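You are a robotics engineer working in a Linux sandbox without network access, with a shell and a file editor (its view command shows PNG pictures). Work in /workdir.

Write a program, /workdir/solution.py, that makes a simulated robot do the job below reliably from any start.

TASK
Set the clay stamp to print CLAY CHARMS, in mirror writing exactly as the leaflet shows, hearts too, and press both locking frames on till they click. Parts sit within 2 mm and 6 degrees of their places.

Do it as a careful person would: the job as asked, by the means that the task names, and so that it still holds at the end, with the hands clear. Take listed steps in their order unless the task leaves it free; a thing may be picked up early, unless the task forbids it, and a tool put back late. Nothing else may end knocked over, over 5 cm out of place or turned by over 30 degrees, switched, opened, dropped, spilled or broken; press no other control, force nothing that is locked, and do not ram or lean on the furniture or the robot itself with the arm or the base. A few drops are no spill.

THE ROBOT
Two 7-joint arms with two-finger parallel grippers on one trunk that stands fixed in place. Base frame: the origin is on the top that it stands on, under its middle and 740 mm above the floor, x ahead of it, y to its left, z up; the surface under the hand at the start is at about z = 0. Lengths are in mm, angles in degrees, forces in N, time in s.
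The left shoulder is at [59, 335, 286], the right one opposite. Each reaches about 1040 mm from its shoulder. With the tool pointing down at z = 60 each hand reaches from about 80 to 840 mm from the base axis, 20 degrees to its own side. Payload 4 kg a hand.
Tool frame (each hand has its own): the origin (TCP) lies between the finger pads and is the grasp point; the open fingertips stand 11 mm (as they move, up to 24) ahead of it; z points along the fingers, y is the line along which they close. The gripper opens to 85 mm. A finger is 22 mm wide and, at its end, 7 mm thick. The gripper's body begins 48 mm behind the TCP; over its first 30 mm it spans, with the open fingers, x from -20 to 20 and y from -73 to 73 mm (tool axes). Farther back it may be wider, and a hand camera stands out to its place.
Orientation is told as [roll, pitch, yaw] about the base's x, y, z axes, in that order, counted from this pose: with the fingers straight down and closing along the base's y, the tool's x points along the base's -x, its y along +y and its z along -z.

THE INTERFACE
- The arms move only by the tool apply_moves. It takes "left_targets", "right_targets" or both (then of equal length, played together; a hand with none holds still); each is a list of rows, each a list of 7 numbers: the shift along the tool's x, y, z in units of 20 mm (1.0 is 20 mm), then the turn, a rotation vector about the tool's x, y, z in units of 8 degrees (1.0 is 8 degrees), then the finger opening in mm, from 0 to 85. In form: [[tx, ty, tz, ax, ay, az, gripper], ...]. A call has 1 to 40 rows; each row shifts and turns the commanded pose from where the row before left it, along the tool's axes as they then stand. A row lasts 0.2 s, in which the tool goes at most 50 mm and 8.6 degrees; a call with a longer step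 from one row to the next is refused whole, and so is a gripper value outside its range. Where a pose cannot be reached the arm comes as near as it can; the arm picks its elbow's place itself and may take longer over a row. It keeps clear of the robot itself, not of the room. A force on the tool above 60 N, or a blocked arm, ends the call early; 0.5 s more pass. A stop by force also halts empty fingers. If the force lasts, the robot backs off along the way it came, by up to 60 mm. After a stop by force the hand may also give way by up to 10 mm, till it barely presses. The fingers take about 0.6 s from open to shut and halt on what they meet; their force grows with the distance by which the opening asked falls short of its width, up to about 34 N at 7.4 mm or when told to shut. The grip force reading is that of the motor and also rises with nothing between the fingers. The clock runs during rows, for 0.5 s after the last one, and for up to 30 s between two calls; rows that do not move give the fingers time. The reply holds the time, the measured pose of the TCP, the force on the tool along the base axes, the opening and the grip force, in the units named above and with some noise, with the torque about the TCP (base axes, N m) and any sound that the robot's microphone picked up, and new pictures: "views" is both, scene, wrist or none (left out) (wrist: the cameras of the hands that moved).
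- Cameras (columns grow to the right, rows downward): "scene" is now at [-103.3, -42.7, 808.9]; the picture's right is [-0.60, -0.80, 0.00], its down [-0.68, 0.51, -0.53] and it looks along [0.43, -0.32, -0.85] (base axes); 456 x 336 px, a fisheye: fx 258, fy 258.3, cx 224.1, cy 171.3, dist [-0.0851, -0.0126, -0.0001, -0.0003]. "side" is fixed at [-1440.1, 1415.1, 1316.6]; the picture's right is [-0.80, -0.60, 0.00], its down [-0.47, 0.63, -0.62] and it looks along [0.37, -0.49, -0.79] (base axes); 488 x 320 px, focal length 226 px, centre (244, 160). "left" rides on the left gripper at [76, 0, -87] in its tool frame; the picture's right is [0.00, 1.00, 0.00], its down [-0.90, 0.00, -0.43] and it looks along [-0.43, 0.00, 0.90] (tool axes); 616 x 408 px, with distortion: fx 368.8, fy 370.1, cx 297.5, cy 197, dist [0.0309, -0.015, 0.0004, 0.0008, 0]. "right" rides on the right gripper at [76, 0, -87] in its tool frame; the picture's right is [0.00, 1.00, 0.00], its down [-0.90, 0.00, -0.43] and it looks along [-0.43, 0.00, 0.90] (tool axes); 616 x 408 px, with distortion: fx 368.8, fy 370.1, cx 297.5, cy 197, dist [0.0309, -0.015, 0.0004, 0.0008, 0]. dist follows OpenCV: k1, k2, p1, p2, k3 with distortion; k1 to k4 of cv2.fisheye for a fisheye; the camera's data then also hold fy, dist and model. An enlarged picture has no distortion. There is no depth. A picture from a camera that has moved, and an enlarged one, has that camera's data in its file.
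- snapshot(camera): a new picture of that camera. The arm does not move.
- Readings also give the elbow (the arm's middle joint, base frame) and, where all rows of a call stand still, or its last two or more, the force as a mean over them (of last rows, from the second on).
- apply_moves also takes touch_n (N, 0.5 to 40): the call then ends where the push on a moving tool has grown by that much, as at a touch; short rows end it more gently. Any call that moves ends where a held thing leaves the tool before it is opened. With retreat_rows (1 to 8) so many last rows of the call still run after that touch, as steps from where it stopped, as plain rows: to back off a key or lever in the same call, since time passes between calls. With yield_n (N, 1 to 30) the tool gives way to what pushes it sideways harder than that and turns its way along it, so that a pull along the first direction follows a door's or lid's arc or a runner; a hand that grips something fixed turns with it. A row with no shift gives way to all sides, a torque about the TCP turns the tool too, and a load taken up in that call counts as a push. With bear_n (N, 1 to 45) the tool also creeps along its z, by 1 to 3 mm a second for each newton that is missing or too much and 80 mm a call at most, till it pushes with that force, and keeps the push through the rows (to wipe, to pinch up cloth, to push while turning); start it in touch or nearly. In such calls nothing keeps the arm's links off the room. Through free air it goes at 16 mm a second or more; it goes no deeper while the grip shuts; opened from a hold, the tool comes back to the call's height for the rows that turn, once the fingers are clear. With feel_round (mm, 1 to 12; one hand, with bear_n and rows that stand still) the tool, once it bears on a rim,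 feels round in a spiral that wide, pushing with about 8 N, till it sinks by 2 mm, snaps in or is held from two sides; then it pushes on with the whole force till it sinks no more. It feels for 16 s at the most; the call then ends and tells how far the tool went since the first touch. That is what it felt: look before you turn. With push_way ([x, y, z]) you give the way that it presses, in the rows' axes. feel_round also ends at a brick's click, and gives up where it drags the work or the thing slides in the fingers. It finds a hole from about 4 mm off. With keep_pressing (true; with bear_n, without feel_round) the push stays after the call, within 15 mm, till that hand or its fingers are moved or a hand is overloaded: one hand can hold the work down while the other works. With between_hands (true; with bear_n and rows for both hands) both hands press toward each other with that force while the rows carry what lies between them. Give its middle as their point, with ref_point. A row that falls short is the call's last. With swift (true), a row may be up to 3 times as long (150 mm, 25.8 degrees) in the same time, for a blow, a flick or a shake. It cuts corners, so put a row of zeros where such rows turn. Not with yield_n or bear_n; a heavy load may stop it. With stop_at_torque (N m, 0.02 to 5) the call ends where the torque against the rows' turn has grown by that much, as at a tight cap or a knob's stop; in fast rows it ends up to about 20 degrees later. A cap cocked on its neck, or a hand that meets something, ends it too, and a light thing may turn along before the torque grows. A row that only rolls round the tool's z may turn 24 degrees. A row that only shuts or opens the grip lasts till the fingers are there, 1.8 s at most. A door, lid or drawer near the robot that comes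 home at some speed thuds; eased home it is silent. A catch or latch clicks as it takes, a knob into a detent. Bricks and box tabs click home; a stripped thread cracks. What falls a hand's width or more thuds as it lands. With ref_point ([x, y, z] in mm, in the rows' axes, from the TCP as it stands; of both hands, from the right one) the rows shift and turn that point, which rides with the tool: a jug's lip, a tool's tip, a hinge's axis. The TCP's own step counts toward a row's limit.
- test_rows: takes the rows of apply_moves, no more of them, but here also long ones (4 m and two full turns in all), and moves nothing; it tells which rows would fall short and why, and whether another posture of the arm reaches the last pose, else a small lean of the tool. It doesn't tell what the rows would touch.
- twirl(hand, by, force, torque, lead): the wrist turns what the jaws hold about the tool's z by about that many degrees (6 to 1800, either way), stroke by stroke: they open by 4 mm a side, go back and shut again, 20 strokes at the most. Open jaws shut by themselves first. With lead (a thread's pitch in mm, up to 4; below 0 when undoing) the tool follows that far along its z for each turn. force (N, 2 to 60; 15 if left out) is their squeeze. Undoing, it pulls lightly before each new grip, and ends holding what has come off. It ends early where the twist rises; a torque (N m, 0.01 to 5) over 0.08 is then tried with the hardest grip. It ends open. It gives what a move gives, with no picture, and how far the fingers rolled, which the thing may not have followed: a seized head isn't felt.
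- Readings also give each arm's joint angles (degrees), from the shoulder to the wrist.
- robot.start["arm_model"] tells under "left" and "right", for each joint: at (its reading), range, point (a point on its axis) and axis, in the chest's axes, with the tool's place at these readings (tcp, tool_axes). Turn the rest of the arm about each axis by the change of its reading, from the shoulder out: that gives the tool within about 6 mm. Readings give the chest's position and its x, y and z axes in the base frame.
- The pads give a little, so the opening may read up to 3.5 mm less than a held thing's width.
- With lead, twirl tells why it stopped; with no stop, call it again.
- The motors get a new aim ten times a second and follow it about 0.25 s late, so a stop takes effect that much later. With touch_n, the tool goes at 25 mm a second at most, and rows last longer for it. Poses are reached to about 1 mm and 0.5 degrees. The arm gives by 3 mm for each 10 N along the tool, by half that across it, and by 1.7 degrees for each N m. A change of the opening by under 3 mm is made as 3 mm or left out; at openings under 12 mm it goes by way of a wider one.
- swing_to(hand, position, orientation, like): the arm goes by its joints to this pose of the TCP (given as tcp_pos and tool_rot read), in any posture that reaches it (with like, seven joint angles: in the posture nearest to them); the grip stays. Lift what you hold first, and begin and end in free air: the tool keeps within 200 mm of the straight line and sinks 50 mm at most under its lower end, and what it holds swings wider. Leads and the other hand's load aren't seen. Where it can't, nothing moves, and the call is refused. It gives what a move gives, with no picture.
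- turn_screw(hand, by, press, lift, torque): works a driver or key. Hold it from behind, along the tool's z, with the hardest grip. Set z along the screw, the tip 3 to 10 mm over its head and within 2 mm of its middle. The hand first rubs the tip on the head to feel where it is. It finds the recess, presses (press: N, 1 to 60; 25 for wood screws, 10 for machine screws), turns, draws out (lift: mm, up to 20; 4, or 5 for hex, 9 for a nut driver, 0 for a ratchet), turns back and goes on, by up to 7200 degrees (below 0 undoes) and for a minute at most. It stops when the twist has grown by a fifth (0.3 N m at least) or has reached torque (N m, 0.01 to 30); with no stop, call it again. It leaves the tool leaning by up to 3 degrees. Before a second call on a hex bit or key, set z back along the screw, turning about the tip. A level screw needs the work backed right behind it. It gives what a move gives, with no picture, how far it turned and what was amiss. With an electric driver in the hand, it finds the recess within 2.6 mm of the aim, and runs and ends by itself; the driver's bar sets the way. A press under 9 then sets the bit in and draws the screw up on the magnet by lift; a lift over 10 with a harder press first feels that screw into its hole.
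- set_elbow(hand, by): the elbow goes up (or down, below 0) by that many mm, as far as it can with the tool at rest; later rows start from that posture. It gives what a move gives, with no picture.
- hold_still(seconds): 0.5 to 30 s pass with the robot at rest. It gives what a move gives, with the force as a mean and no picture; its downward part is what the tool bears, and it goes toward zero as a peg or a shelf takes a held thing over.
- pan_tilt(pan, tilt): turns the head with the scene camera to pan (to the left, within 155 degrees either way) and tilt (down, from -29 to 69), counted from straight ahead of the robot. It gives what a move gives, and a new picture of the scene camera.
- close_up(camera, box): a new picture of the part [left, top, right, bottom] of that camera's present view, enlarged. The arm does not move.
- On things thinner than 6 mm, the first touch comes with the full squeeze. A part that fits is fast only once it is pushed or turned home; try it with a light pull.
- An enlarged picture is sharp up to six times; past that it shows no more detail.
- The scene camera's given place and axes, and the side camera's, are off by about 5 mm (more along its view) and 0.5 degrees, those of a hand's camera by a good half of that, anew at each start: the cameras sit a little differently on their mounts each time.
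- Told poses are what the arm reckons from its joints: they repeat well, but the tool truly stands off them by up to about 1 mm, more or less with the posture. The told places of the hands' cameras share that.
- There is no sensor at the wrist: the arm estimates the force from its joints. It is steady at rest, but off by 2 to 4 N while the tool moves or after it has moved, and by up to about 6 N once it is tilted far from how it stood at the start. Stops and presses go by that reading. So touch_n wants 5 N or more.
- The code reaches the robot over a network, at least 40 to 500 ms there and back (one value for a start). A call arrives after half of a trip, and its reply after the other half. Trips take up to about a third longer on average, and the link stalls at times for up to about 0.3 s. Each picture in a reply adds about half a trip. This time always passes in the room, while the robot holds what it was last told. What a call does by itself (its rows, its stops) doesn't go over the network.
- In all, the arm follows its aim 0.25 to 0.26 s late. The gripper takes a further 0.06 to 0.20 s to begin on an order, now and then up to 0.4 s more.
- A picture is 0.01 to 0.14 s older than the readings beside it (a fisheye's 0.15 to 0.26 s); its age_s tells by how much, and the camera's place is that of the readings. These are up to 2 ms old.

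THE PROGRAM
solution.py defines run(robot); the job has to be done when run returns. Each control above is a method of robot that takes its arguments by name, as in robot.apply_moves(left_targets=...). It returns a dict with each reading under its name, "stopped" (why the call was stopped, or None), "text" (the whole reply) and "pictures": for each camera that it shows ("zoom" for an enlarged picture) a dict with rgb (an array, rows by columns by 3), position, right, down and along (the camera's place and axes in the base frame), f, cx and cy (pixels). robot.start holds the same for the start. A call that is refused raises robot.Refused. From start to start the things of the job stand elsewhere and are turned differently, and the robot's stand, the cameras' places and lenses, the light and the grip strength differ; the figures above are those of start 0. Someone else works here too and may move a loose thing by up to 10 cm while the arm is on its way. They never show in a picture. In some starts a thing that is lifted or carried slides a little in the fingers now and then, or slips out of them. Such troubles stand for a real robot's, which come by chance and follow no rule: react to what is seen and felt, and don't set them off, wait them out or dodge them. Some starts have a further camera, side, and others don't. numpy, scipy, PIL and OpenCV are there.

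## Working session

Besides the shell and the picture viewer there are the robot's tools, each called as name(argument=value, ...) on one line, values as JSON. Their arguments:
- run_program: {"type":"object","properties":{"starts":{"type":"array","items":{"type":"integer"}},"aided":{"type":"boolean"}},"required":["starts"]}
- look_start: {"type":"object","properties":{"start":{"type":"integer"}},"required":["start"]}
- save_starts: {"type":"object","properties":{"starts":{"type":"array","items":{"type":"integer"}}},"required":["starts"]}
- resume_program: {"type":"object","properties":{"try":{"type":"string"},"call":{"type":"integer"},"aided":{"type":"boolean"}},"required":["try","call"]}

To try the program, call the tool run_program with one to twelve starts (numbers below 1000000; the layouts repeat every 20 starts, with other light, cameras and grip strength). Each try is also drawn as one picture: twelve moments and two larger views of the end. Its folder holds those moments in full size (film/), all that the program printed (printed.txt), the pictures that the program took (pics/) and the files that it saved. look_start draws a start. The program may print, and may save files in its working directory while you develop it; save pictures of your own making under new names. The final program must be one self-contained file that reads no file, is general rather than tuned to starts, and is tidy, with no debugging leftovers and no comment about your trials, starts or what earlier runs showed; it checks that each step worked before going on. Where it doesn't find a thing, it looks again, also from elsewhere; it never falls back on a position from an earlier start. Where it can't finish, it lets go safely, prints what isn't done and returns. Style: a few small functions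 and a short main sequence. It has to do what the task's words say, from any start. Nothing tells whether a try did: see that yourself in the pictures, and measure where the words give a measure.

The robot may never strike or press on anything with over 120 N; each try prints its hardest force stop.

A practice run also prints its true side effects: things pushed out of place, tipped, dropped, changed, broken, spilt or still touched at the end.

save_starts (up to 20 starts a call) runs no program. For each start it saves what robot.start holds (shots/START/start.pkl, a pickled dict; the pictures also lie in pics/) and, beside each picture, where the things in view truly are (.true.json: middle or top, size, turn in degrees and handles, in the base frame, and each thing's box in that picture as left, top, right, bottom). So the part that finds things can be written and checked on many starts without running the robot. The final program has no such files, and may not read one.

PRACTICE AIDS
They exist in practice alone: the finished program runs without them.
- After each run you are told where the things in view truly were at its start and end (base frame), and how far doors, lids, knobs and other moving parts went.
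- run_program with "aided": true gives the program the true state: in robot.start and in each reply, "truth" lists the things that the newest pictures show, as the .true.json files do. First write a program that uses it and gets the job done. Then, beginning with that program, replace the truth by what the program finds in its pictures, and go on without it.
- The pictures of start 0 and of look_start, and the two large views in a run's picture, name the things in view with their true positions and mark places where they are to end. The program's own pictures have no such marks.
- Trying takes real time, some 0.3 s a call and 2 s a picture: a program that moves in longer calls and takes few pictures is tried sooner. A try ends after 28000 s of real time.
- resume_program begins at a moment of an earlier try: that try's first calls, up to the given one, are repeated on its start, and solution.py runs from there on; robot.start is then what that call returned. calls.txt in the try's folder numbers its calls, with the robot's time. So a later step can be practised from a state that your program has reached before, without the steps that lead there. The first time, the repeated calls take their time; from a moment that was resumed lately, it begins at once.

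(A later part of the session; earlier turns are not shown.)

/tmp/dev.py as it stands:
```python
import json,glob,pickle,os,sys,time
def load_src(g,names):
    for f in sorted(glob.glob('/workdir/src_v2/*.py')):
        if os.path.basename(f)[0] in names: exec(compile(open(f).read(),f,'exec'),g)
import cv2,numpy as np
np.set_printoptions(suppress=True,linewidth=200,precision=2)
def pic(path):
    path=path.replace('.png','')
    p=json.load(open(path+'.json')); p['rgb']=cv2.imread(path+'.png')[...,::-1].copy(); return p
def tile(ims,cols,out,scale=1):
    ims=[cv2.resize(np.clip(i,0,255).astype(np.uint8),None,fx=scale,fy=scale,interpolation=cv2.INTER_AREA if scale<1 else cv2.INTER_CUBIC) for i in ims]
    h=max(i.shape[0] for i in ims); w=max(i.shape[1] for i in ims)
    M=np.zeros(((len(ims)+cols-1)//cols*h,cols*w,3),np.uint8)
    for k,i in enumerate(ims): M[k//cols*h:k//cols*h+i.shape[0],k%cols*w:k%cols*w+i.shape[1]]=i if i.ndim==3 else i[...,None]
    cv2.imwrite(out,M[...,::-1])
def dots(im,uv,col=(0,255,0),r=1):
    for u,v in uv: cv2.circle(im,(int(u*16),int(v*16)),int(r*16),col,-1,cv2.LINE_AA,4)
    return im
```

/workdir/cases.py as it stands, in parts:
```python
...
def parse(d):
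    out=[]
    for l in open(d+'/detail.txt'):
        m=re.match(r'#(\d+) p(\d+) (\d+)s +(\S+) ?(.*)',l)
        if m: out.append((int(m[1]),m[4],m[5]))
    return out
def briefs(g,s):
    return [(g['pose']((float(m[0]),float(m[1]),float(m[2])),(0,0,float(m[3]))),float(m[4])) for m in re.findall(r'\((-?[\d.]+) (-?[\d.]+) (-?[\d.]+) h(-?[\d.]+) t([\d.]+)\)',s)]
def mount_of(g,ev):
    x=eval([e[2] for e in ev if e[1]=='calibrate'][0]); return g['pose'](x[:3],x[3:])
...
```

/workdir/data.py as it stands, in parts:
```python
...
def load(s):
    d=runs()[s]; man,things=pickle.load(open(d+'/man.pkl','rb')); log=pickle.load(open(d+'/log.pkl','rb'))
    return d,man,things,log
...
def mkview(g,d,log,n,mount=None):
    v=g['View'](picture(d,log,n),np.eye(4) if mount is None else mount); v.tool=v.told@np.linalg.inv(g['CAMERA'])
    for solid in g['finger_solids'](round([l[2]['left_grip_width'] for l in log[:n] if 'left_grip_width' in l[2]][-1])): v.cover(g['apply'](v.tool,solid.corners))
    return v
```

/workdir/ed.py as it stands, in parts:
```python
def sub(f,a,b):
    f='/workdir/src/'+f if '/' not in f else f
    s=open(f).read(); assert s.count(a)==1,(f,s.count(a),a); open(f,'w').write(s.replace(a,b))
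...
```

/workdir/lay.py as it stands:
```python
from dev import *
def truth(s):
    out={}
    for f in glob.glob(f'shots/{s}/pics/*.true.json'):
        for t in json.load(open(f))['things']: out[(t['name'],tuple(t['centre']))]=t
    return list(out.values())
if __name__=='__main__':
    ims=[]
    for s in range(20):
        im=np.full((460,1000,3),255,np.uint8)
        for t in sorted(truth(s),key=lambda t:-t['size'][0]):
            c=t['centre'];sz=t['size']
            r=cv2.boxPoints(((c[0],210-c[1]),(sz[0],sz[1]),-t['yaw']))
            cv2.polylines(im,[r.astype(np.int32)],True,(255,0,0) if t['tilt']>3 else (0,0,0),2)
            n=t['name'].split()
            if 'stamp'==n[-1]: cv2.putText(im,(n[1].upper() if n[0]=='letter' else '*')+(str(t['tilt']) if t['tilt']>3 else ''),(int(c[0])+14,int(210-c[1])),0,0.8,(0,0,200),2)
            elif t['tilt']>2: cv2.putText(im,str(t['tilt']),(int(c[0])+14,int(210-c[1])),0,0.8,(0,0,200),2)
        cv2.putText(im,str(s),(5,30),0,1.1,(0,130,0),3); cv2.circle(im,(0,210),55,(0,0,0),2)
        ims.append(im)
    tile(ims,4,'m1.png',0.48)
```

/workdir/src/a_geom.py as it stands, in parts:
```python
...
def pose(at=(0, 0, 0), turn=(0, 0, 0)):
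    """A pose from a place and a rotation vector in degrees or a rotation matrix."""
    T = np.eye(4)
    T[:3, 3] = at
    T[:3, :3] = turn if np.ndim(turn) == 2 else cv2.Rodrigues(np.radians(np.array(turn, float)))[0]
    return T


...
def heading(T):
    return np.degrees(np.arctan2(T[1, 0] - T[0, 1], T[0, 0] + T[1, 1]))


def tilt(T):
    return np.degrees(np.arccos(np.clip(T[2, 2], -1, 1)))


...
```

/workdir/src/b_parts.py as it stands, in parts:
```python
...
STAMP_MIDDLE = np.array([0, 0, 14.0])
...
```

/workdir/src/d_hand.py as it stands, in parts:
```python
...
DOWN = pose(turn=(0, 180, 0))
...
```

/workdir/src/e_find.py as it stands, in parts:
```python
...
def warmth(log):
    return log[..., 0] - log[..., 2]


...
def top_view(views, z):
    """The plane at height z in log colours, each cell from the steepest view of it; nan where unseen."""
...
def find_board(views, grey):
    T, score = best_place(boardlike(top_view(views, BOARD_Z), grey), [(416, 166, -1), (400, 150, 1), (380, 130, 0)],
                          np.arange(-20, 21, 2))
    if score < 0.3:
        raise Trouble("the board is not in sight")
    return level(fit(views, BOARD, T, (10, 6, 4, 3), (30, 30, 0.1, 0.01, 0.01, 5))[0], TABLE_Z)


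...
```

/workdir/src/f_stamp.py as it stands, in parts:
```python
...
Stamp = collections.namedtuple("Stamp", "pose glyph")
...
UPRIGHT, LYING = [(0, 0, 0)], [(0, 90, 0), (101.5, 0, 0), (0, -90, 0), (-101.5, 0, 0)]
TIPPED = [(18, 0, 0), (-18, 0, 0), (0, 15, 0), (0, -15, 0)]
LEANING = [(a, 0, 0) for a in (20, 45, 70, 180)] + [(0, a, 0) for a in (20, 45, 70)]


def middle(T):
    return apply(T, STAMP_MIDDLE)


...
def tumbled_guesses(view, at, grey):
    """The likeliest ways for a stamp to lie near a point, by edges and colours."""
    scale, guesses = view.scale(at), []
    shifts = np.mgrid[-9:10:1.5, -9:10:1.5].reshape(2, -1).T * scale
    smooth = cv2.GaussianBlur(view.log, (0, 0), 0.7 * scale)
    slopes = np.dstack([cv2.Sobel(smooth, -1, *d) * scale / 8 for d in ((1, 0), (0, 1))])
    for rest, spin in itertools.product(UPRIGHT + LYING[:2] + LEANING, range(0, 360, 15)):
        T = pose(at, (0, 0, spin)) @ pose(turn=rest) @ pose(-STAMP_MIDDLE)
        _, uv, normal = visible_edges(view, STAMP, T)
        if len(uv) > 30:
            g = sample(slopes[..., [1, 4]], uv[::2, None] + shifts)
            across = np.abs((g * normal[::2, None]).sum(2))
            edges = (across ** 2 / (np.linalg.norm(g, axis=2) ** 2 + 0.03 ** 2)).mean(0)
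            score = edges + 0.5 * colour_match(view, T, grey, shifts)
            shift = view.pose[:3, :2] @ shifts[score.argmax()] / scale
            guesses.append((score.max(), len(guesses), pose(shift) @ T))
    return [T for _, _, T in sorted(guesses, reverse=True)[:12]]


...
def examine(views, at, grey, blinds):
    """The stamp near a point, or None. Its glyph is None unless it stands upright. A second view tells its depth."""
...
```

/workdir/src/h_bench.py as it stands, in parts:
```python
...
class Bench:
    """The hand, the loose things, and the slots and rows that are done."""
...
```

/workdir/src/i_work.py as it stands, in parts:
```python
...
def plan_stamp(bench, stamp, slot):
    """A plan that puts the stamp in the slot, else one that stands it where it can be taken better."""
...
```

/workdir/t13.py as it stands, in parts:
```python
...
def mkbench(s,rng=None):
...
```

```bash
cd /workdir && cat ed.py dev.py cases.py data.py && python - <<'E'
from ed import *
sub('src/f_stamp.py','''LEANING = [(a, 0, 0) for a in (20, 45, 70, 180)] + [(0, a, 0) for a in (20, 45, 70)]
''','''TUMBLES = [(0, 0), (180, 0), *itertools.product((20, 45, 70, 95, 120), range(0, 180, 30))]
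''')
sub('src/f_stamp.py','''    for rest, spin in itertools.product(UPRIGHT + LYING[:2] + LEANING, range(0, 360, 15)):
        T = pose(at, (0, 0, spin)) @ pose(turn=rest) @ pose(-STAMP_MIDDLE)
''','''    for (lean, roll), spin in itertools.product(TUMBLES, range(0, 360, 15)):
        T = pose(at, Rotation.from_euler("ZXZ", (spin, lean, roll), degrees=True).as_matrix()) @ pose(-STAMP_MIDDLE)
''')
E
export OMP_NUM_THREADS=1; time python t39.py
```

```text
def sub(f,a,b):
    f='/workdir/src/'+f if '/' not in f else f
    s=open(f).read(); assert s.count(a)==1,(f,s.count(a),a); open(f,'w').write(s.replace(a,b))
def between(f,a,b,new):
    f='/workdir/src/'+f if '/' not in f else f
    s=open(f).read(); i=s.index(a); j=s.index(b,i+1) if b else len(s); open(f,'w').write(s[:i]+new+s[j:])
import json,glob,pickle,os,sys,time
def load_src(g,names):
    for f in sorted(glob.glob('/workdir/src/*.py')):
        if os.path.basename(f)[0] in names: exec(compile(open(f).read(),f,'exec'),g)
import cv2,numpy as np
np.set_printoptions(suppress=True,linewidth=200,precision=2)
def pic(path):
    path=path.replace('.png','')
    p=json.load(open(path+'.json')); p['rgb']=cv2.imread(path+'.png')[...,::-1].copy(); return p
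def tile(ims,cols,out,scale=1):
    ims=[cv2.resize(np.clip(i,0,255).astype(np.uint8),None,fx=scale,fy=scale,interpolation=cv2.INTER_AREA if scale<1 else cv2.INTER_CUBIC) for i in ims]
    h=max(i.shape[0] for i in ims); w=max(i.shape[1] for i in ims)
    M=np.zeros(((len(ims)+cols-1)//cols*h,cols*w,3),np.uint8)
    for k,i in enumerate(ims): M[k//cols*h:k//cols*h+i.shape[0],k%cols*w:k%cols*w+i.shape[1]]=i if i.ndim==3 else i[...,None]
    cv2.imwrite(out,M[...,::-1])
def dots(im,uv,col=(0,255,0),r=1):
    for u,v in uv: cv2.circle(im,(int(u*16),int(v*16)),int(r*16),col,-1,cv2.LINE_AA,4)
    return im
from data import *
import re
def parse(d):
    out=[]
    for l in open(d+'/detail.txt'):
        m=re.match(r'#(\d+) p(\d+) (\d+)s +(\S+) ?(.*)',l)
        if m: out.append((int(m[1]),m[4],m[5]))
    return out
def briefs(g,s):
    return [(g['pose']((float(m[0]),float(m[1]),float(m[2])),(0,0,float(m[3]))),float(m[4])) for m in re.findall(r'\((-?[\d.]+) (-?[\d.]+) (-?[\d.]+) h(-?[\d.]+) t([\d.]+)\)',s)]
def mount_of(g,ev):
    x=eval([e[2] for e in ev if e[1]=='calibrate'][0]); return g['pose'](x[:3],x[3:])
def last_pic(log,n,k=0):
    idx=[i for i in range(n+1) if log[i][0]=='close_up']; return idx[-1-k]
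def load_cases(g,dirs):
    for d in dirs:
        if not os.path.exists(d+'/log.pkl'): continue
        log=pickle.load(open(d+'/log.pkl','rb')); ev=parse(d); mount=mount_of(g,ev); thing=None
        for n,what,rest in ev:
            if what=='examine' and rest.startswith('2') and briefs(g,rest): thing,t=briefs(g,rest)[0]; shape='STAMP'
            if what=='plan_frame': thing,t=briefs(g,rest)[0]; shape='FRAME'
            if what=='plan_stamp': direct='direct=True' in rest
            if what=='take': tool=g['told_pose'](log[n-1][2],'left'); first=True
            if what=='measure_load' and t<2 and first:
                first=False
                yield d,n,shape,np.linalg.inv(thing)@tool,mkview(g,d,log,last_pic(log,n),mount),rest
from dev import *
def runs(): return {int(d.split('start')[1]):d for d in sorted(glob.glob('/workdir/runs/*')) if os.path.exists(d+'/man.pkl')}
def load(s):
    d=runs()[s]; man,things=pickle.load(open(d+'/man.pkl','rb')); log=pickle.load(open(d+'/log.pkl','rb'))
    return d,man,things,log
def picfile(d,log,n):
    files=sorted(glob.glob(d+'/pics/*_zoom.png'),key=lambda f:int(os.path.basename(f).split('_')[0]))
    return files[sum(l[0]=='close_up' for l in log[:n])]
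def picture(d,log,n):
    p=dict(log[n][2]['pictures']['zoom']); p['rgb']=cv2.imread(picfile(d,log,n))[...,::-1].copy(); return p
def mkview(g,d,log,n,mount=None):
    v=g['View'](picture(d,log,n),np.eye(4) if mount is None else mount); v.tool=v.told@np.linalg.inv(g['CAMERA'])
    for solid in g['finger_solids'](round([l[2]['left_grip_width'] for l in log[:n] if 'left_grip_width' in l[2]][-1])): v.cover(g['apply'](v.tool,solid.corners))
    return v
42 214 spots [[480.0, -10.0]]
    211 [483.44 -11.17  41.  ] ['1 None q0.39'] (488.1 -14.8 46.6 h-148.0 t67.4) (488.1 -14.8 46.5 h-148.0 t67.4)
42 298 spots [[458.0, -76.0], [436.0, -68.0], [486.0, -16.0]]
    287 [473.7   -4.47  41.  ] ['1 None q0.43'] None (482.9 -10.7 46.4 h-147.0 t67.0)
42 329 spots [[480.0, -8.0], [458.0, -66.0], [436.0, -66.0]]
    324 [483.91 -13.89  41.  ] ['1 None q0.43'] (488.1 -16.8 46.2 h-147.9 t67.5) (488.1 -16.8 46.2 h-148.0 t67.5)
68 170 spots [[452.0, -52.0]]
    162 [442.72 -38.72  41.  ] ['1 None q0.37'] (446.8 -47.7 46.5 h-70.7 t69.8) (446.9 -47.7 46.5 h-70.7 t69.8)
68 200 spots [[444.0, -46.0]]
    194 [451.37 -49.7   41.  ] ['1 None q0.39'] (451.4 -52.7 46.5 h-70.7 t69.8) (451.4 -52.7 46.5 h-70.7 t69.8)
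68 239 spots [[444.0, -50.0]]
    225 [451.55 -48.43  41.  ] ['1 None q0.55'] (451.4 -51.2 46.5 h-70.8 t70.0) (451.4 -51.2 46.5 h-70.8 t70.0)
73 317 spots [[564.0, -58.0]]
    315 [561.32 -61.12  41.  ] ['1 None q0.47'] (557.3 -57.5 42.4 h93.1 t100.7) (557.3 -57.5 42.4 h93.1 t100.7)
73 375 spots [[566.0, -62.0], [480.0, -8.0]]
    368 [563.15 -59.18  41.  ] ['1 None q0.53'] (557.1 -57.2 42.6 h93.1 t100.7) (557.1 -57.2 42.6 h93.1 t100.7)
73 412 spots [[566.0, -70.0], [482.0, -10.0]]
    404 [563.75 -54.92  41.  ] ['1 None q0.38'] (557.2 -56.8 42.5 h92.9 t100.7) (557.2 -56.8 42.5 h92.9 t100.7)
real	2m40.389s
user	2m39.239s
sys	0m0.414s
```

View /workdir/o.png

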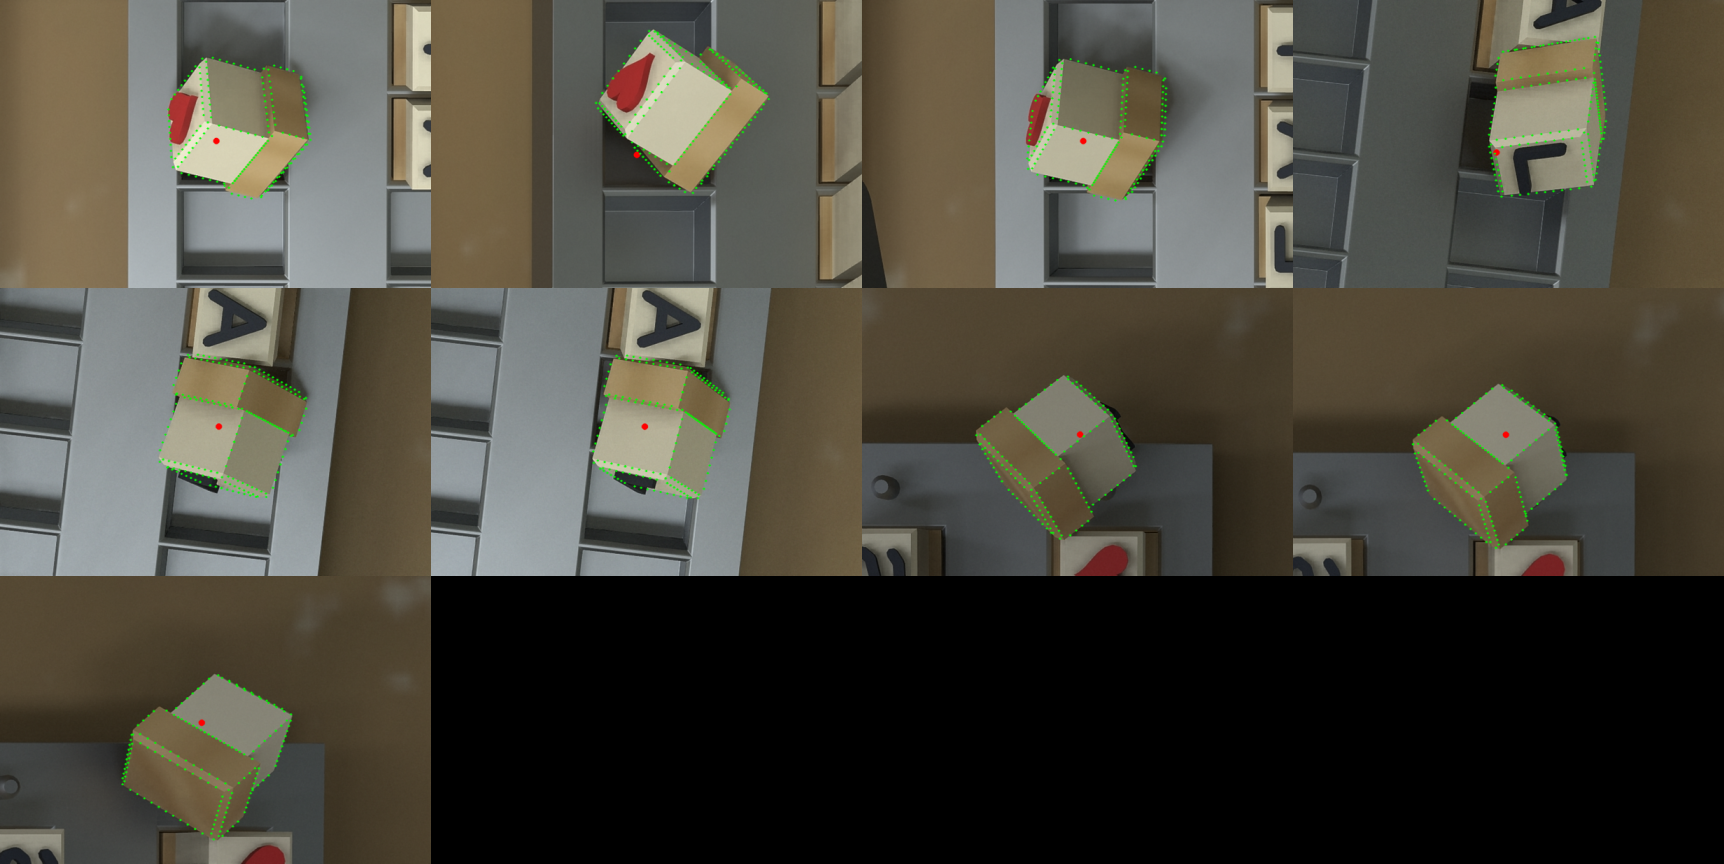

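```bash
cd /workdir && cat t13.py; cat > t40.py <<'E'
from cases import *
load_src(globals(),'abcdefghi')
def brief(T): return '(%.1f %.1f %.1f h%.1f t%.1f)'%(*middle(T),heading(T),tilt(T))
out=[]
for s,true,i in ((42,(487,-14,36),211),(68,(450,-52,38),194),(73,(557,-57,41),315),):
    d=f'runs/022_start{s}'; log=pickle.load(open(d+'/log.pkl','rb')); ev=parse(d); mount=mount_of(globals(),ev)
    b=Bench.__new__(Bench); b.filled=set(); b.locked=set(); b.board=pose((470,-30,0))
    last=max(n for n,w,r in ev if w=='DROPPED')
    for n,what,rest in ev:
        if what=='plan_stamp': slot=eval(rest[:6])
        if what=='seated' and rest.startswith('True') and n<last: b.filled.add(slot)
        if what=='survey' and n>last: b.plate=briefs(globals(),rest)[0][0]; break
    high=[k for k in range(len(log)) if log[k][0]=='close_up' and log[k][1]['box']==[0,0,616,408] and log[k][2]['pictures']['zoom']['position'][2]>330]
    views=[mkview(globals(),d,log,k,mount) for k in [k for k in high if k<n][-4:]]; b.grey=np.nanpercentile(warmth(top_view(views,0)),30)
    b.board=find_board(views,b.grey)
    v=mkview(globals(),d,log,i,mount); t0=time.time(); r=b.examine([v],np.array(true,float)); print(time.time()-t0)
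    ray=middle(r.pose)-v.eye; T=pose(ray/ray[2]*(true[2]-middle(r.pose)[2]))@r.pose
    out.append((s,b.plate,b.board,b.filled,r.pose,T)); print(s,brief(r.pose),brief(T),b.filled)
pickle.dump(out,open('t40.pkl','wb'))
E
export OMP_NUM_THREADS=1; time python t40.py
```

```text
from lay import *
load_src(globals(),'abcdefghi')
def mkbench(s,rng=None):
    b=Bench.__new__(Bench); b.filled=set(); b.locked=set(); b.stamps=[]; b.frames=[]
    class H: pass
    b.hand=H(); b.board=pose((470,-30,0)); b.plate=pose((470,-40,9),(0,0,180)); b.hand.leaflet=np.array([646,-204.]); b.hand.aim=tool_pose((470,-40,100),180)
    for t in truth(s):
        c=np.array(t['centre']); n=t['name'].split()
        if t['size'][0]==180: b.plate=pose((*c[:2],9),(0,0,t['yaw']))
        elif t['size'][0]==800: b.board=pose((*c[:2],0),(0,0,t['yaw']))
        elif n[-1]=='frame': b.frames.append(pose(c-(0,0,5),(0,0,t['yaw'])))
        elif n[-1]=='stamp':
            g=n[1].upper() if n[0]=='letter' else '*'
            yaw=t['yaw'] if rng is None else rng.uniform(0,360)
            rest={0:(0,0,0),90:(0,90,0),101:(101.5,0,0)}.get(t['tilt'],(t['tilt'],0,0))
            T=pose(c,(0,0,yaw))@pose(turn=rest)@pose(-STAMP_MIDDLE)
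            b.stamps.append(Stamp(T,g))
    return b
if __name__=='__main__':
  for s in eval(sys.argv[1]):
    b=mkbench(s); out=[]; t0=time.time(); tm=0
    for slot in SLOTS:
        g=LAYOUT[slot[0]][slot[1]]
        for k in range(5):
            c=[x for x in b.stamps if x.glyph==g]
            if not c: out.append(g+'?'); b.filled.add(slot); break
            st=min(c,key=lambda x:tilt(x.pose)*10+gap(x.pose,b.plate)); t1=time.time()
            try: plan,direct=plan_stamp(b,st,slot)
            except Trouble as e: out.append('%s FAIL %s'%(g,st.pose[:3,3])); break
            tm=max(tm,time.time()-t1)
            b.stamps=[x for x in b.stamps if x is not st]
            lean=tilt(st.pose@plan.grasp.pose@DOWN); b.hand.aim=plan.target@plan.grasp.pose
            out.append('%s%s%.1f%s'%(g,'' if direct else '>%d>'%tilt(plan.target),plan.cost,'/%d'%lean if lean>2 else ''))
            if direct: b.filled.add(slot); break
            b.stamps.append(Stamp(settled(plan.target),g))
    print(s,' '.join(out),'| %.0fs max %.1f'%(time.time()-t0,tm),flush=True)
8.962796926498413
42 (488.1 -14.8 46.5 h-148.0 t67.4) (486.9 -14.7 36.0 h-148.0 t67.4) {(0, 1), (0, 2), (0, 0)}
9.203211784362793
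68 (451.4 -52.7 46.5 h-70.7 t69.8) (449.5 -51.8 38.0 h-70.7 t69.8) {(0, 1), (0, 2), (0, 0)}
9.721235036849976
73 (557.3 -57.5 42.4 h93.1 t100.7) (557.4 -57.4 41.0 h93.1 t100.7) {(0, 1), (0, 4), (0, 0), (1, 1), (0, 3), (0, 2), (0, 5), (1, 0)}
real	0m33.577s
user	0m33.222s
sys	0m0.343s
```

```bash
cd /workdir && cat > t41.py <<'E'
from t13 import *
import t13
def brief(T): return '(%.1f %.1f %.1f h%.1f t%.1f)'%(*middle(T),heading(T),tilt(T))
for s,plate,board,filled,rough,T in pickle.load(open('t40.pkl','rb')):
    b=mkbench(s%20); b.plate,b.board,b.filled=plate,board,filled
    for P in (rough,T):
        st=Stamp(P,None); t0=time.time()
        try:
            plan,direct=plan_stamp(b,st,(1,5))
            print(s,brief(P),'roll',np.round(Rotation.from_matrix(P[:3,:3]).as_euler('ZXZ',degrees=True)),'cost %.1f w %d open %d lean %.0f -> %s lean %.0f'%(plan.cost,plan.grasp.width,plan.opening,tilt(P@plan.grasp.pose@DOWN),brief(plan.target),tilt(plan.target@plan.grasp.pose@DOWN)),'%.1fs'%(time.time()-t0))
        except Trouble as e: print(s,brief(P),np.round(Rotation.from_matrix(P[:3,:3]).as_euler('ZXZ',degrees=True)),e,'%.1fs'%(time.time()-t0))
E
export OMP_NUM_THREADS=1; time python t41.py
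```

```text
42 (488.1 -14.8 46.5 h-148.0 t67.4) roll [163.  67.  49.] cost 1.9 w 19 open 31 lean 53 -> (325.0 -35.0 23.0 h-150.0 t0.0) lean 20 1.9s
42 (486.9 -14.7 36.0 h-148.0 t67.4) roll [163.  67.  49.] cost 1.8 w 28 open 40 lean 47 -> (325.0 -35.0 23.0 h-150.0 t0.0) lean 20 3.5s
68 (451.4 -52.7 46.5 h-70.7 t69.8) roll [-108.   70.   37.] cost 1.9 w 20 open 32 lean 35 -> (319.5 -30.3 25.8 h-60.0 t18.0) lean 42 2.0s
68 (449.5 -51.8 38.0 h-70.7 t69.8) roll [-108.   70.   37.] cost 2.9 w 20 open 32 lean 35 -> (319.5 -30.3 25.8 h-60.0 t18.0) lean 42 1.9s
73 (557.3 -57.5 42.4 h93.1 t100.7) roll [ 39. 101.  54.] cost 1.5 w 19 open 31 lean 36 -> (321.7 -44.0 19.0 h-150.0 t90.0) lean 10 1.6s
73 (557.4 -57.4 41.0 h93.1 t100.7) roll [ 39. 101.  54.] cost 1.5 w 19 open 31 lean 36 -> (321.7 -44.0 19.0 h-150.0 t90.0) lean 10 1.2s
real	0m13.012s
user	0m12.744s
sys	0m0.235s
```

```bash
cd /workdir && for s in 42 51 56 64 66 68 73 75; do echo == $s; grep -E "DROPPED|TROUBLE|stopped: .*left" runs/022_start$s/detail.txt | cut -c1-150; done
```

```text
== 42
#60 p25 108s DROPPED at (511.7 -44.5 85.1 h-172.6 t0.2)
#60 p25 108s TROUBLE in look_at_plate test drop
#99 p42 192s    stopped: stopped in row 11 (left hand): the force on the tool changed by as much as was asked; the  [1.5, 2.9, 2.0]
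#100 p42 198s    stopped: stopped in row 5 (left hand): it sank and bears again, or is held from two sides; the comm [4.3, 0.4, 2.2]
#136 p49 251s    stopped: stopped in row 11 (left hand): the force on the tool changed by as much as was asked; the  [1.6, -0.1, 2.5]
#137 p49 256s    stopped: stopped in row 5 (left hand): it sank and bears again, or is held from two sides; the comm [2.9, -0.1, 3.2]
#172 p57 306s DROPPED at (337.3 -147.7 65.4 h-24.2 t0.1)
#172 p57 306s TROUBLE in look_at_plate test drop
#197 p65 352s DROPPED at (358.2 -128.4 61.6 h-54.6 t0.4)
#197 p65 352s TROUBLE in look_at_plate test drop
#267 p89 464s TROUBLE in set_stamp no stamp * is in sight
#306 p115 533s TROUBLE in set_stamp no stamp * is in sight
#337 p135 579s TROUBLE in set_stamp no stamp * is in sight
#368 p155 625s TROUBLE in set_stamp no stamp * is in sight
#405 p181 689s TROUBLE in set_stamp no stamp * is in sight
#435 p200 731s TROUBLE in set_stamp no stamp * is in sight
#467 p221 779s TROUBLE in set_stamp no stamp * is in sight
#503 p246 840s TROUBLE in set_stamp no stamp * is in sight
#533 p265 883s TROUBLE in set_stamp no stamp * is in sight
#565 p286 932s TROUBLE in set_stamp no stamp * is in sight
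== 51
#69 p30 132s    stopped: stopped in row 11 (left hand): the force on the tool changed by as much as was asked; the  [0.9, 0.4, 2.0]
#70 p30 135s    stopped: stopped in row 5 (left hand): it sank and bears again, or is held from two sides; the comm [1.1, 0.1, 2.0]
#114 p37 213s    stopped: stopped in row 11 (left hand): the force on the tool changed by as much as was asked; the  [0.5, -0.5, 1.1]
#115 p37 219s    stopped: stopped in row 5 (left hand): it sank and bears again, or is held from two sides; the comm [-0.4, -0.2, 0.4]
#136 p42 250s    stopped: stopped in row 11 (left hand): the force on the tool changed by as much as was asked; the  [0.1, 0.4, 1.8]
#137 p42 256s    stopped: stopped in row 5 (left hand): it sank and bears again, or is held from two sides; the comm [0.0, -0.5, 0.9]
#158 p47 285s    stopped: stopped in row 11 (left hand): the force on the tool changed by as much as was asked; the  [0.3, 0.4, 1.4]
#179 p52 331s    stopped: stopped in row 11 (left hand): the force on the tool changed by as much as was asked; the  [0.6, 0.4, -0.3]
#201 p57 380s    stopped: stopped in row 11 (left hand): the force on the tool changed by as much as was asked; the  [1.2, -0.1, 1.4]
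#242 p67 452s    stopped: stopped in row 11 (left hand): the force on the tool changed by as much as was asked; the  [-0.8, 1.0, 2.4]
#243 p67 455s    stopped: stopped in row 5 (left hand): it sank and bears again, or is held from two sides; the comm [0.6, 1.0, 2.4]
#267 p72 494s    stopped: stopped in row 11 (left hand): the force on the tool changed by as much as was asked; the  [-0.1, -0.1, 1.2]
#268 p72 500s    stopped: stopped in row 5 (left hand): it sank and bears again, or is held from two sides; the comm [-0.3, 0.8, 0.0]
#288 p75 535s DROPPED at (623.6 -31.9 64.9 h21.1 t13.9)
#288 p75 535s TROUBLE in look_at_plate test drop
#321 p90 613s DROPPED at (682.2 -33.9 70.9 h160.3 t80.4)
#321 p90 613s TROUBLE in set_down test drop
#339 p98 646s TROUBLE in set_stamp a stamp is not where it was
#367 p110 706s DROPPED at (609.6 -84.2 60.1 h-44.9 t4.5)
#367 p110 706s TROUBLE in look_at_plate test drop
#459 p135 886s    stopped: stopped in row 6 (left hand): the held thing left the tool; the commanded pose is now the  [0.9, 0.9, -1.0]
#459 p135 886s TROUBLE in look_at_plate stopped in row 6 (left hand): the held thing left the tool; the commanded pose is now the measured one
#487 p145 937s    stopped: stopped in row 11 (left hand): the force on the tool changed by as much as was asked; the  [0.3, -0.5, 1.4]
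#488 p145 942s    stopped: stopped in row 5 (left hand): it sank and bears again, or is held from two sides; the comm [0.7, -0.7, 1.9]
#508 p150 970s    stopped: stopped in row 11 (left hand): the force on the tool changed by as much as was asked; the  [1.1, -0.1, -0.2]
#509 p150 974s    stopped: stopped in row 5 (left hand): it sank and bears again, or is held from two sides; the comm [0.7, 0.4, 1.5]
#543 p167 1011s DROPPED at (463.4 -53.6 77.4 h0.3 t0.1)
#543 p167 1011s TROUBLE in fit_on_plate test drop
#604 p195 1120s DROPPED at (471.2 -66.4 75.0 h-0.1 t0.3)
#604 p195 1120s TROUBLE in fit_on_plate test drop
#685 p226 1264s    stopped: stopped in row 3 (left hand): the held thing left the tool; the commanded pose is now the  [1.4, -0.8, -1.2]
#685 p226 1264s TROUBLE in inspect stopped in row 3 (left hand): the held thing left the tool; the commanded pose is now the measured one
#727 p247 1325s DROPPED at (481.5 -32.3 83.8 h0.2 t0.0)
#727 p247 1325s TROUBLE in fit_on_plate test drop
#800 p276 1457s    stopped: stopped in row 2 (left hand): the held thing left the tool; the commanded pose is now the  [0.2, 0.9, 3.4]
== 56
#129 p42 233s    stopped: stopped in row 11 (left hand): the force on the tool changed by as much as was asked; the  [1.0, 0.2, -0.8]
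#277 p72 485s    stopped: stopped in row 11 (left hand): the force on the tool changed by as much as was asked; the  [1.2, -0.5, -0.1]
#293 p75 524s    stopped: stopped in row 5 (left hand): the held thing left the tool; the commanded pose is now the  [1.9, -1.5, -0.5]
#293 p75 524s TROUBLE in look_at_plate stopped in row 5 (left hand): the held thing left the tool; the commanded pose is now the measured one
#368 p100 660s DROPPED at (366.5 -82.8 72.2 h-158.3 t0.7)
#368 p100 660s TROUBLE in look_at_plate test drop
#396 p110 710s    stopped: stopped in row 11 (left hand): the force on the tool changed by as much as was asked; the  [0.5, -1.4, 1.3]
#397 p110 714s    stopped: stopped in row 5 (left hand): it sank and bears again, or is held from two sides; the comm [0.7, -0.8, 0.8]
#439 p128 769s    stopped: stopped in row 2 (left hand): the held thing left the tool; the commanded pose is now the  [0.4, 1.6, 3.9]
#466 p143 801s DROPPED at (486.3 -42.4 97.4 h1.3 t0.1)
#466 p143 801s TROUBLE in look_at_plate test drop
#534 p170 922s    stopped: stopped in row 2 (left hand): the held thing left the tool; the commanded pose is now the  [-0.2, 0.4, 2.3]
== 64
#64 p30 127s    stopped: stopped in row 11 (left hand): the force on the tool changed by as much as was asked; the  [-1.1, 0.6, -0.6]
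#65 p30 133s    stopped: stopped in row 5 (left hand): it sank and bears again, or is held from two sides; the comm [0.4, -0.2, 0.9]
#122 p40 231s DROPPED at (569.9 -77.7 72.5 h74.8 t0.1)
#122 p40 231s TROUBLE in look_at_plate test drop
#157 p54 312s DROPPED at (635.9 -59.0 64.2 h127.8 t1.5)
#157 p54 312s TROUBLE in look_at_plate test drop
#205 p67 402s DROPPED at (500.3 -40.7 83.8 h-179.8 t0.2)
#205 p67 402s TROUBLE in look_at_plate test drop
#255 p83 507s    stopped: stopped in row 14 (left hand): the force on the tool changed by as much as was asked; the  [-0.6, 0.0, 0.5]
#256 p83 510s    stopped: stopped in row 5 (left hand): it sank and bears again, or is held from two sides; the comm [-0.4, 0.2, -0.1]
#278 p88 547s    stopped: stopped in row 14 (left hand): the force on the tool changed by as much as was asked; the  [-0.1, 0.9, 0.9]
#279 p88 552s    stopped: stopped in row 5 (left hand): it sank and bears again, or is held from two sides; the comm [1.0, 1.3, 1.6]
#293 p91 574s TROUBLE in take the grip missed
#332 p108 661s    stopped: stopped in row 11 (left hand): the force on the tool changed by as much as was asked; the  [-1.2, 0.6, 0.0]
#333 p108 665s    stopped: stopped in row 5 (left hand): it sank and bears again, or is held from two sides; the comm [-2.4, 0.6, 0.8]
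#353 p113 698s    stopped: stopped in row 11 (left hand): the force on the tool changed by as much as was asked; the  [-0.4, 0.5, 0.2]
#354 p113 703s    stopped: stopped in row 5 (left hand): it sank and bears again, or is held from two sides; the comm [1.1, 0.6, 0.0]
#374 p118 734s    stopped: stopped in row 11 (left hand): the force on the tool changed by as much as was asked; the  [-0.8, 0.3, 0.3]
#375 p118 739s    stopped: stopped in row 5 (left hand): it sank and bears again, or is held from two sides; the comm [0.1, -0.7, 1.1]
#396 p123 771s    stopped: stopped in row 11 (left hand): the force on the tool changed by as much as was asked; the  [-1.4, -0.3, 0.2]
#397 p123 777s    stopped: stopped in row 5 (left hand): it sank and bears again, or is held from two sides; the comm [0.5, -0.2, 0.2]
#438 p132 848s    stopped: stopped in row 11 (left hand): the force on the tool changed by as much as was asked; the  [-0.4, 0.7, -0.5]
#476 p139 930s    stopped: stopped in row 11 (left hand): the force on the tool changed by as much as was asked; the  [-1.0, -1.1, -0.1]
#477 p139 935s    stopped: stopped in row 5 (left hand): it sank and bears again, or is held from two sides; the comm [0.0, -1.9, 0.7]
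#499 p144 970s    stopped: stopped in row 11 (left hand): the force on the tool changed by as much as was asked; the  [-0.4, 0.5, 0.6]
#500 p144 974s    stopped: stopped in row 5 (left hand): it sank and bears again, or is held from two sides; the comm [0.0, 0.0, 0.3]
#531 p160 1011s DROPPED at (500.8 -124.9 83.9 h-12.3 t4.0)
#531 p160 1011s TROUBLE in look_at_plate test drop
#566 p179 1063s DROPPED at (499.7 -112.1 68.2 h-8.6 t0.9)
#566 p179 1063s TROUBLE in look_at_plate test drop
#611 p204 1145s DROPPED at (470.6 -67.0 58.0 h0.2 t0.1)
#611 p204 1145s TROUBLE in fit_on_plate test drop
#686 p235 1291s    stopped: stopped in row 2 (left hand): the held thing left the tool; the commanded pose is now the  [-1.7, 1.2, 3.0]
#718 p252 1339s    stopped: stopped in row 13 (left hand): the force on the tool changed by as much as was asked; the  [-0.5, 1.0, -0.2]
#719 p252 1344s    stopped: stopped in row 5 (left hand): it sank and bears again, or is held from two sides; the comm [-0.2, -0.2, 0.1]
#726 p252 1354s    stopped: stopped in row 2 (left hand): the held thing left the tool; the commanded pose is now the  [-1.3, 0.2, 2.1]
== 66
#62 p28 122s    stopped: stopped in row 11 (left hand): the force on the tool changed by as much as was asked; the  [2.2, 1.6, 2.6]
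#63 p28 131s    stopped: stopped in row 5 (left hand): it sank and bears again, or is held from two sides; the comm [4.1, -0.1, 2.9]
#104 p35 206s    stopped: stopped in row 11 (left hand): the force on the tool changed by as much as was asked; the  [1.0, -1.1, 0.4]
#130 p40 268s    stopped: stopped in row 11 (left hand): the force on the tool changed by as much as was asked; the  [1.9, 0.2, 2.0]
#131 p40 271s    stopped: stopped in row 5 (left hand): it sank and bears again, or is held from two sides; the comm [1.6, 0.1, 3.0]
#155 p45 311s    stopped: stopped in row 11 (left hand): the force on the tool changed by as much as was asked; the  [1.4, 1.0, 0.2]
#177 p50 364s    stopped: stopped in row 11 (left hand): the force on the tool changed by as much as was asked; the  [0.7, 0.8, 3.3]
#178 p50 368s    stopped: stopped in row 5 (left hand): it sank and bears again, or is held from two sides; the comm [2.4, 0.1, 1.2]
#198 p55 398s    stopped: stopped in row 11 (left hand): the force on the tool changed by as much as was asked; the  [2.4, 1.6, 1.3]
#199 p55 402s    stopped: stopped in row 5 (left hand): it sank and bears again, or is held from two sides; the comm [1.3, -0.2, 1.5]
#219 p60 432s    stopped: stopped in row 11 (left hand): the force on the tool changed by as much as was asked; the  [1.7, 1.1, 1.8]
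#220 p60 439s    stopped: stopped in row 5 (left hand): it sank and bears again, or is held from two sides; the comm [3.7, 0.2, 2.9]
#241 p65 473s    stopped: stopped in row 11 (left hand): the force on the tool changed by as much as was asked; the  [1.7, 0.4, 2.8]
#242 p65 480s    stopped: stopped in row 5 (left hand): it sank and bears again, or is held from two sides; the comm [1.0, -0.7, 4.0]
#265 p70 520s    stopped: stopped in row 11 (left hand): the force on the tool changed by as much as was asked; the  [2.1, 1.1, 2.0]
#266 p70 527s    stopped: stopped in row 5 (left hand): it sank and bears again, or is held from two sides; the comm [2.3, -0.6, 2.1]
#303 p78 586s DROPPED at (622.3 -52.0 75.6 h176.0 t1.1)
#303 p78 586s TROUBLE in look_at_plate test drop
#342 p94 671s    stopped: stopped in row 11 (left hand): the force on the tool changed by as much as was asked; the  [2.0, -0.4, 2.2]
#343 p94 678s    stopped: stopped in row 5 (left hand): it sank and bears again, or is held from two sides; the comm [3.2, 1.0, 1.9]
#398 p115 757s DROPPED at (485.2 -59.6 90.2 h0.2 t0.1)
#398 p115 757s TROUBLE in look_at_plate test drop
#454 p137 856s DROPPED at (388.7 -57.5 83.5 h146.0 t0.4)
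#454 p137 856s TROUBLE in look_at_plate test drop
#500 p160 936s    stopped: stopped in row 8 (left hand): the force on the tool changed by as much as was asked; the c [1.0, 1.4, 0.4]
#501 p160 939s    stopped: stopped in row 5 (left hand): it sank and bears again, or is held from two sides; the comm [1.1, 1.2, 3.5]
#546 p177 1002s    stopped: stopped in row 7 (left hand): the force on the tool changed by as much as was asked; the c [0.6, 0.2, 1.4]
#548 p177 1005s    stopped: stopped in row 3 (left hand): the held thing left the tool; the commanded pose is now the  [1.3, 2.9, 3.0]
== 68
#67 p33 122s    stopped: stopped in row 11 (left hand): the force on the tool changed by as much as was asked; the  [0.0, -0.4, -0.8]
#128 p45 227s    stopped: stopped in row 11 (left hand): the force on the tool changed by as much as was asked; the  [-0.5, -0.5, 2.5]
#129 p45 229s    stopped: stopped in row 5 (left hand): it sank and bears again, or is held from two sides; the comm [0.8, -0.3, 2.5]
#148 p49 255s DROPPED at (452.8 -51.8 57.9 h173.7 t0.0)
#148 p49 255s TROUBLE in fit_on_plate test drop
#176 p66 315s TROUBLE in set_stamp no stamp L is in sight
#206 p85 356s TROUBLE in set_stamp no stamp L is in sight
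#248 p115 431s TROUBLE in set_stamp no stamp L is in sight
#286 p142 494s TROUBLE in set_stamp no stamp L is in sight
#316 p161 533s TROUBLE in set_stamp no stamp L is in sight
#354 p188 598s TROUBLE in set_stamp no stamp L is in sight
#393 p215 665s TROUBLE in set_stamp no stamp L is in sight
#424 p235 708s TROUBLE in set_stamp no stamp L is in sight
#463 p263 777s TROUBLE in set_stamp no stamp L is in sight
#502 p290 844s TROUBLE in set_stamp no stamp L is in sight
#533 p310 888s TROUBLE in set_stamp no stamp L is in sight
#571 p337 956s TROUBLE in set_stamp no stamp L is in sight
== 73
#63 p28 117s    stopped: stopped in row 11 (left hand): the force on the tool changed by as much as was asked; the  [-0.4, 1.3, 1.3]
#64 p28 119s    stopped: stopped in row 5 (left hand): it sank and bears again, or is held from two sides; the comm [0.4, 2.0, -0.1]
#89 p33 160s    stopped: stopped in row 11 (left hand): the force on the tool changed by as much as was asked; the  [-0.7, 1.6, 1.6]
#90 p33 165s    stopped: stopped in row 5 (left hand): it sank and bears again, or is held from two sides; the comm [1.2, 0.8, 2.0]
#105 p36 186s DROPPED at (543.0 -27.7 73.4 h-155.0 t0.4)
#105 p36 186s TROUBLE in look_at_plate test drop
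#166 p57 300s    stopped: stopped in row 11 (left hand): the force on the tool changed by as much as was asked; the  [0.4, 0.8, 0.2]
#301 p84 530s DROPPED at (135.5 21.1 57.7 h-33.3 t0.1)
#301 p84 530s TROUBLE in look_at_plate test drop
#353 p107 605s TROUBLE in set_stamp no stamp A is in sight
#387 p130 658s TROUBLE in set_stamp no stamp A is in sight
#424 p156 721s TROUBLE in set_stamp no stamp A is in sight
#454 p175 761s TROUBLE in set_stamp no stamp A is in sight
#487 p197 811s TROUBLE in set_stamp no stamp A is in sight
#522 p222 869s TROUBLE in set_stamp no stamp A is in sight
#552 p241 910s TROUBLE in set_stamp no stamp A is in sight
#583 p261 952s TROUBLE in set_stamp no stamp A is in sight
#620 p287 1020s TROUBLE in set_stamp no stamp A is in sight
#651 p307 1064s TROUBLE in set_stamp no stamp A is in sight
#685 p330 1115s TROUBLE in set_stamp no stamp A is in sight
== 75
#73 p34 171s    stopped: stopped in row 11 (left hand): the force on the tool changed by as much as was asked; the  [-0.7, -0.2, 1.2]
#74 p34 177s    stopped: stopped in row 5 (left hand): it sank and bears again, or is held from two sides; the comm [-0.8, -0.2, 2.2]
#87 p37 199s TROUBLE in take the grip missed
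#124 p52 297s    stopped: stopped in row 13 (left hand): the force on the tool changed by as much as was asked; the  [-1.1, -0.8, 2.8]
#147 p56 343s    stopped: stopped in row 11 (left hand): the force on the tool changed by as much as was asked; the  [-0.7, 0.5, 0.9]
#148 p56 352s    stopped: stopped in row 5 (left hand): it sank and bears again, or is held from two sides; the comm [0.4, 0.3, 2.5]
#169 p61 390s    stopped: stopped in row 11 (left hand): the force on the tool changed by as much as was asked; the  [-1.0, 0.5, 1.0]
#170 p61 396s    stopped: stopped in row 5 (left hand): it sank and bears again, or is held from two sides; the comm [0.3, -0.4, 1.5]
#194 p66 442s    stopped: stopped in row 11 (left hand): the force on the tool changed by as much as was asked; the  [-0.4, -0.3, 1.4]
#195 p66 445s    stopped: stopped in row 5 (left hand): it sank and bears again, or is held from two sides; the comm [-0.8, -0.7, 1.7]
#218 p71 489s    stopped: stopped in row 11 (left hand): the force on the tool changed by as much as was asked; the  [-1.0, -0.7, 0.1]
#219 p71 502s    stopped: stopped in row 5 (left hand): it sank and bears again, or is held from two sides; the comm [0.8, 0.2, 2.0]
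#242 p76 546s    stopped: stopped in row 11 (left hand): the force on the tool changed by as much as was asked; the  [-0.6, 0.3, 1.2]
#243 p76 552s    stopped: stopped in row 5 (left hand): it sank and bears again, or is held from two sides; the comm [0.5, -1.2, 2.4]
#265 p79 604s DROPPED at (363.5 232.5 69.1 h169.9 t51.4)
#265 p79 604s TROUBLE in set_down test drop
#284 p90 635s TROUBLE in set_stamp no stamp S is in sight
#321 p117 718s TROUBLE in set_stamp no stamp S is in sight
#362 p139 827s DROPPED at (403.1 352.1 70.5 h-134.6 t84.5)
#362 p139 827s TROUBLE in set_down test drop
#381 p150 859s TROUBLE in set_stamp no stamp S is in sight
#410 p170 906s TROUBLE in plan_stamp a part can't be reached
#470 p190 1085s    stopped: stopped in row 11 (left hand): the force on the tool changed by as much as was asked; the  [-2.0, -0.2, 1.3]
#471 p190 1088s    stopped: stopped in row 5 (left hand): it sank and bears again, or is held from two sides; the comm [-0.9, -0.7, 2.4]
#491 p195 1124s    stopped: stopped in row 11 (left hand): the force on the tool changed by as much as was asked; the  [-1.4, 0.9, 2.9]
#492 p195 1130s    stopped: stopped in row 5 (left hand): it sank and bears again, or is held from two sides; the comm [-0.2, -1.7, 2.4]
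#512 p200 1165s    stopped: stopped in row 11 (left hand): the force on the tool changed by as much as was asked; the  [-0.8, -0.5, 2.0]
#533 p205 1219s    stopped: stopped in row 11 (left hand): the force on the tool changed by as much as was asked; the  [-1.8, 1.4, 2.0]
#572 p212 1310s    stopped: stopped in row 11 (left hand): the force on the tool changed by as much as was asked; the  [-1.4, -0.6, 0.8]
#573 p212 1316s    stopped: stopped in row 5 (left hand): it sank and bears again, or is held from two sides; the comm [-0.2, -1.9, 2.6]
#594 p217 1353s    stopped: stopped in row 11 (left hand): the force on the tool changed by as much as was asked; the  [-0.2, 0.0, 1.9]
#595 p217 1359s    stopped: stopped in row 5 (left hand): it sank and bears again, or is held from two sides; the comm [-1.3, 0.4, 2.9]
#626 p233 1406s DROPPED at (486.9 -41.9 96.4 h-0.2 t0.0)
#626 p233 1406s TROUBLE in look_at_plate test drop
#640 p239 1437s TROUBLE in plan_frame a part can't be reached
#664 p254 1515s TROUBLE in plan_frame a part can't be reached
#690 p269 1595s TROUBLE in plan_frame a part can't be reached
#704 p275 1632s TROUBLE in plan_frame a part can't be reached
#731 p291 1717s TROUBLE in plan_frame a part can't be reached
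```

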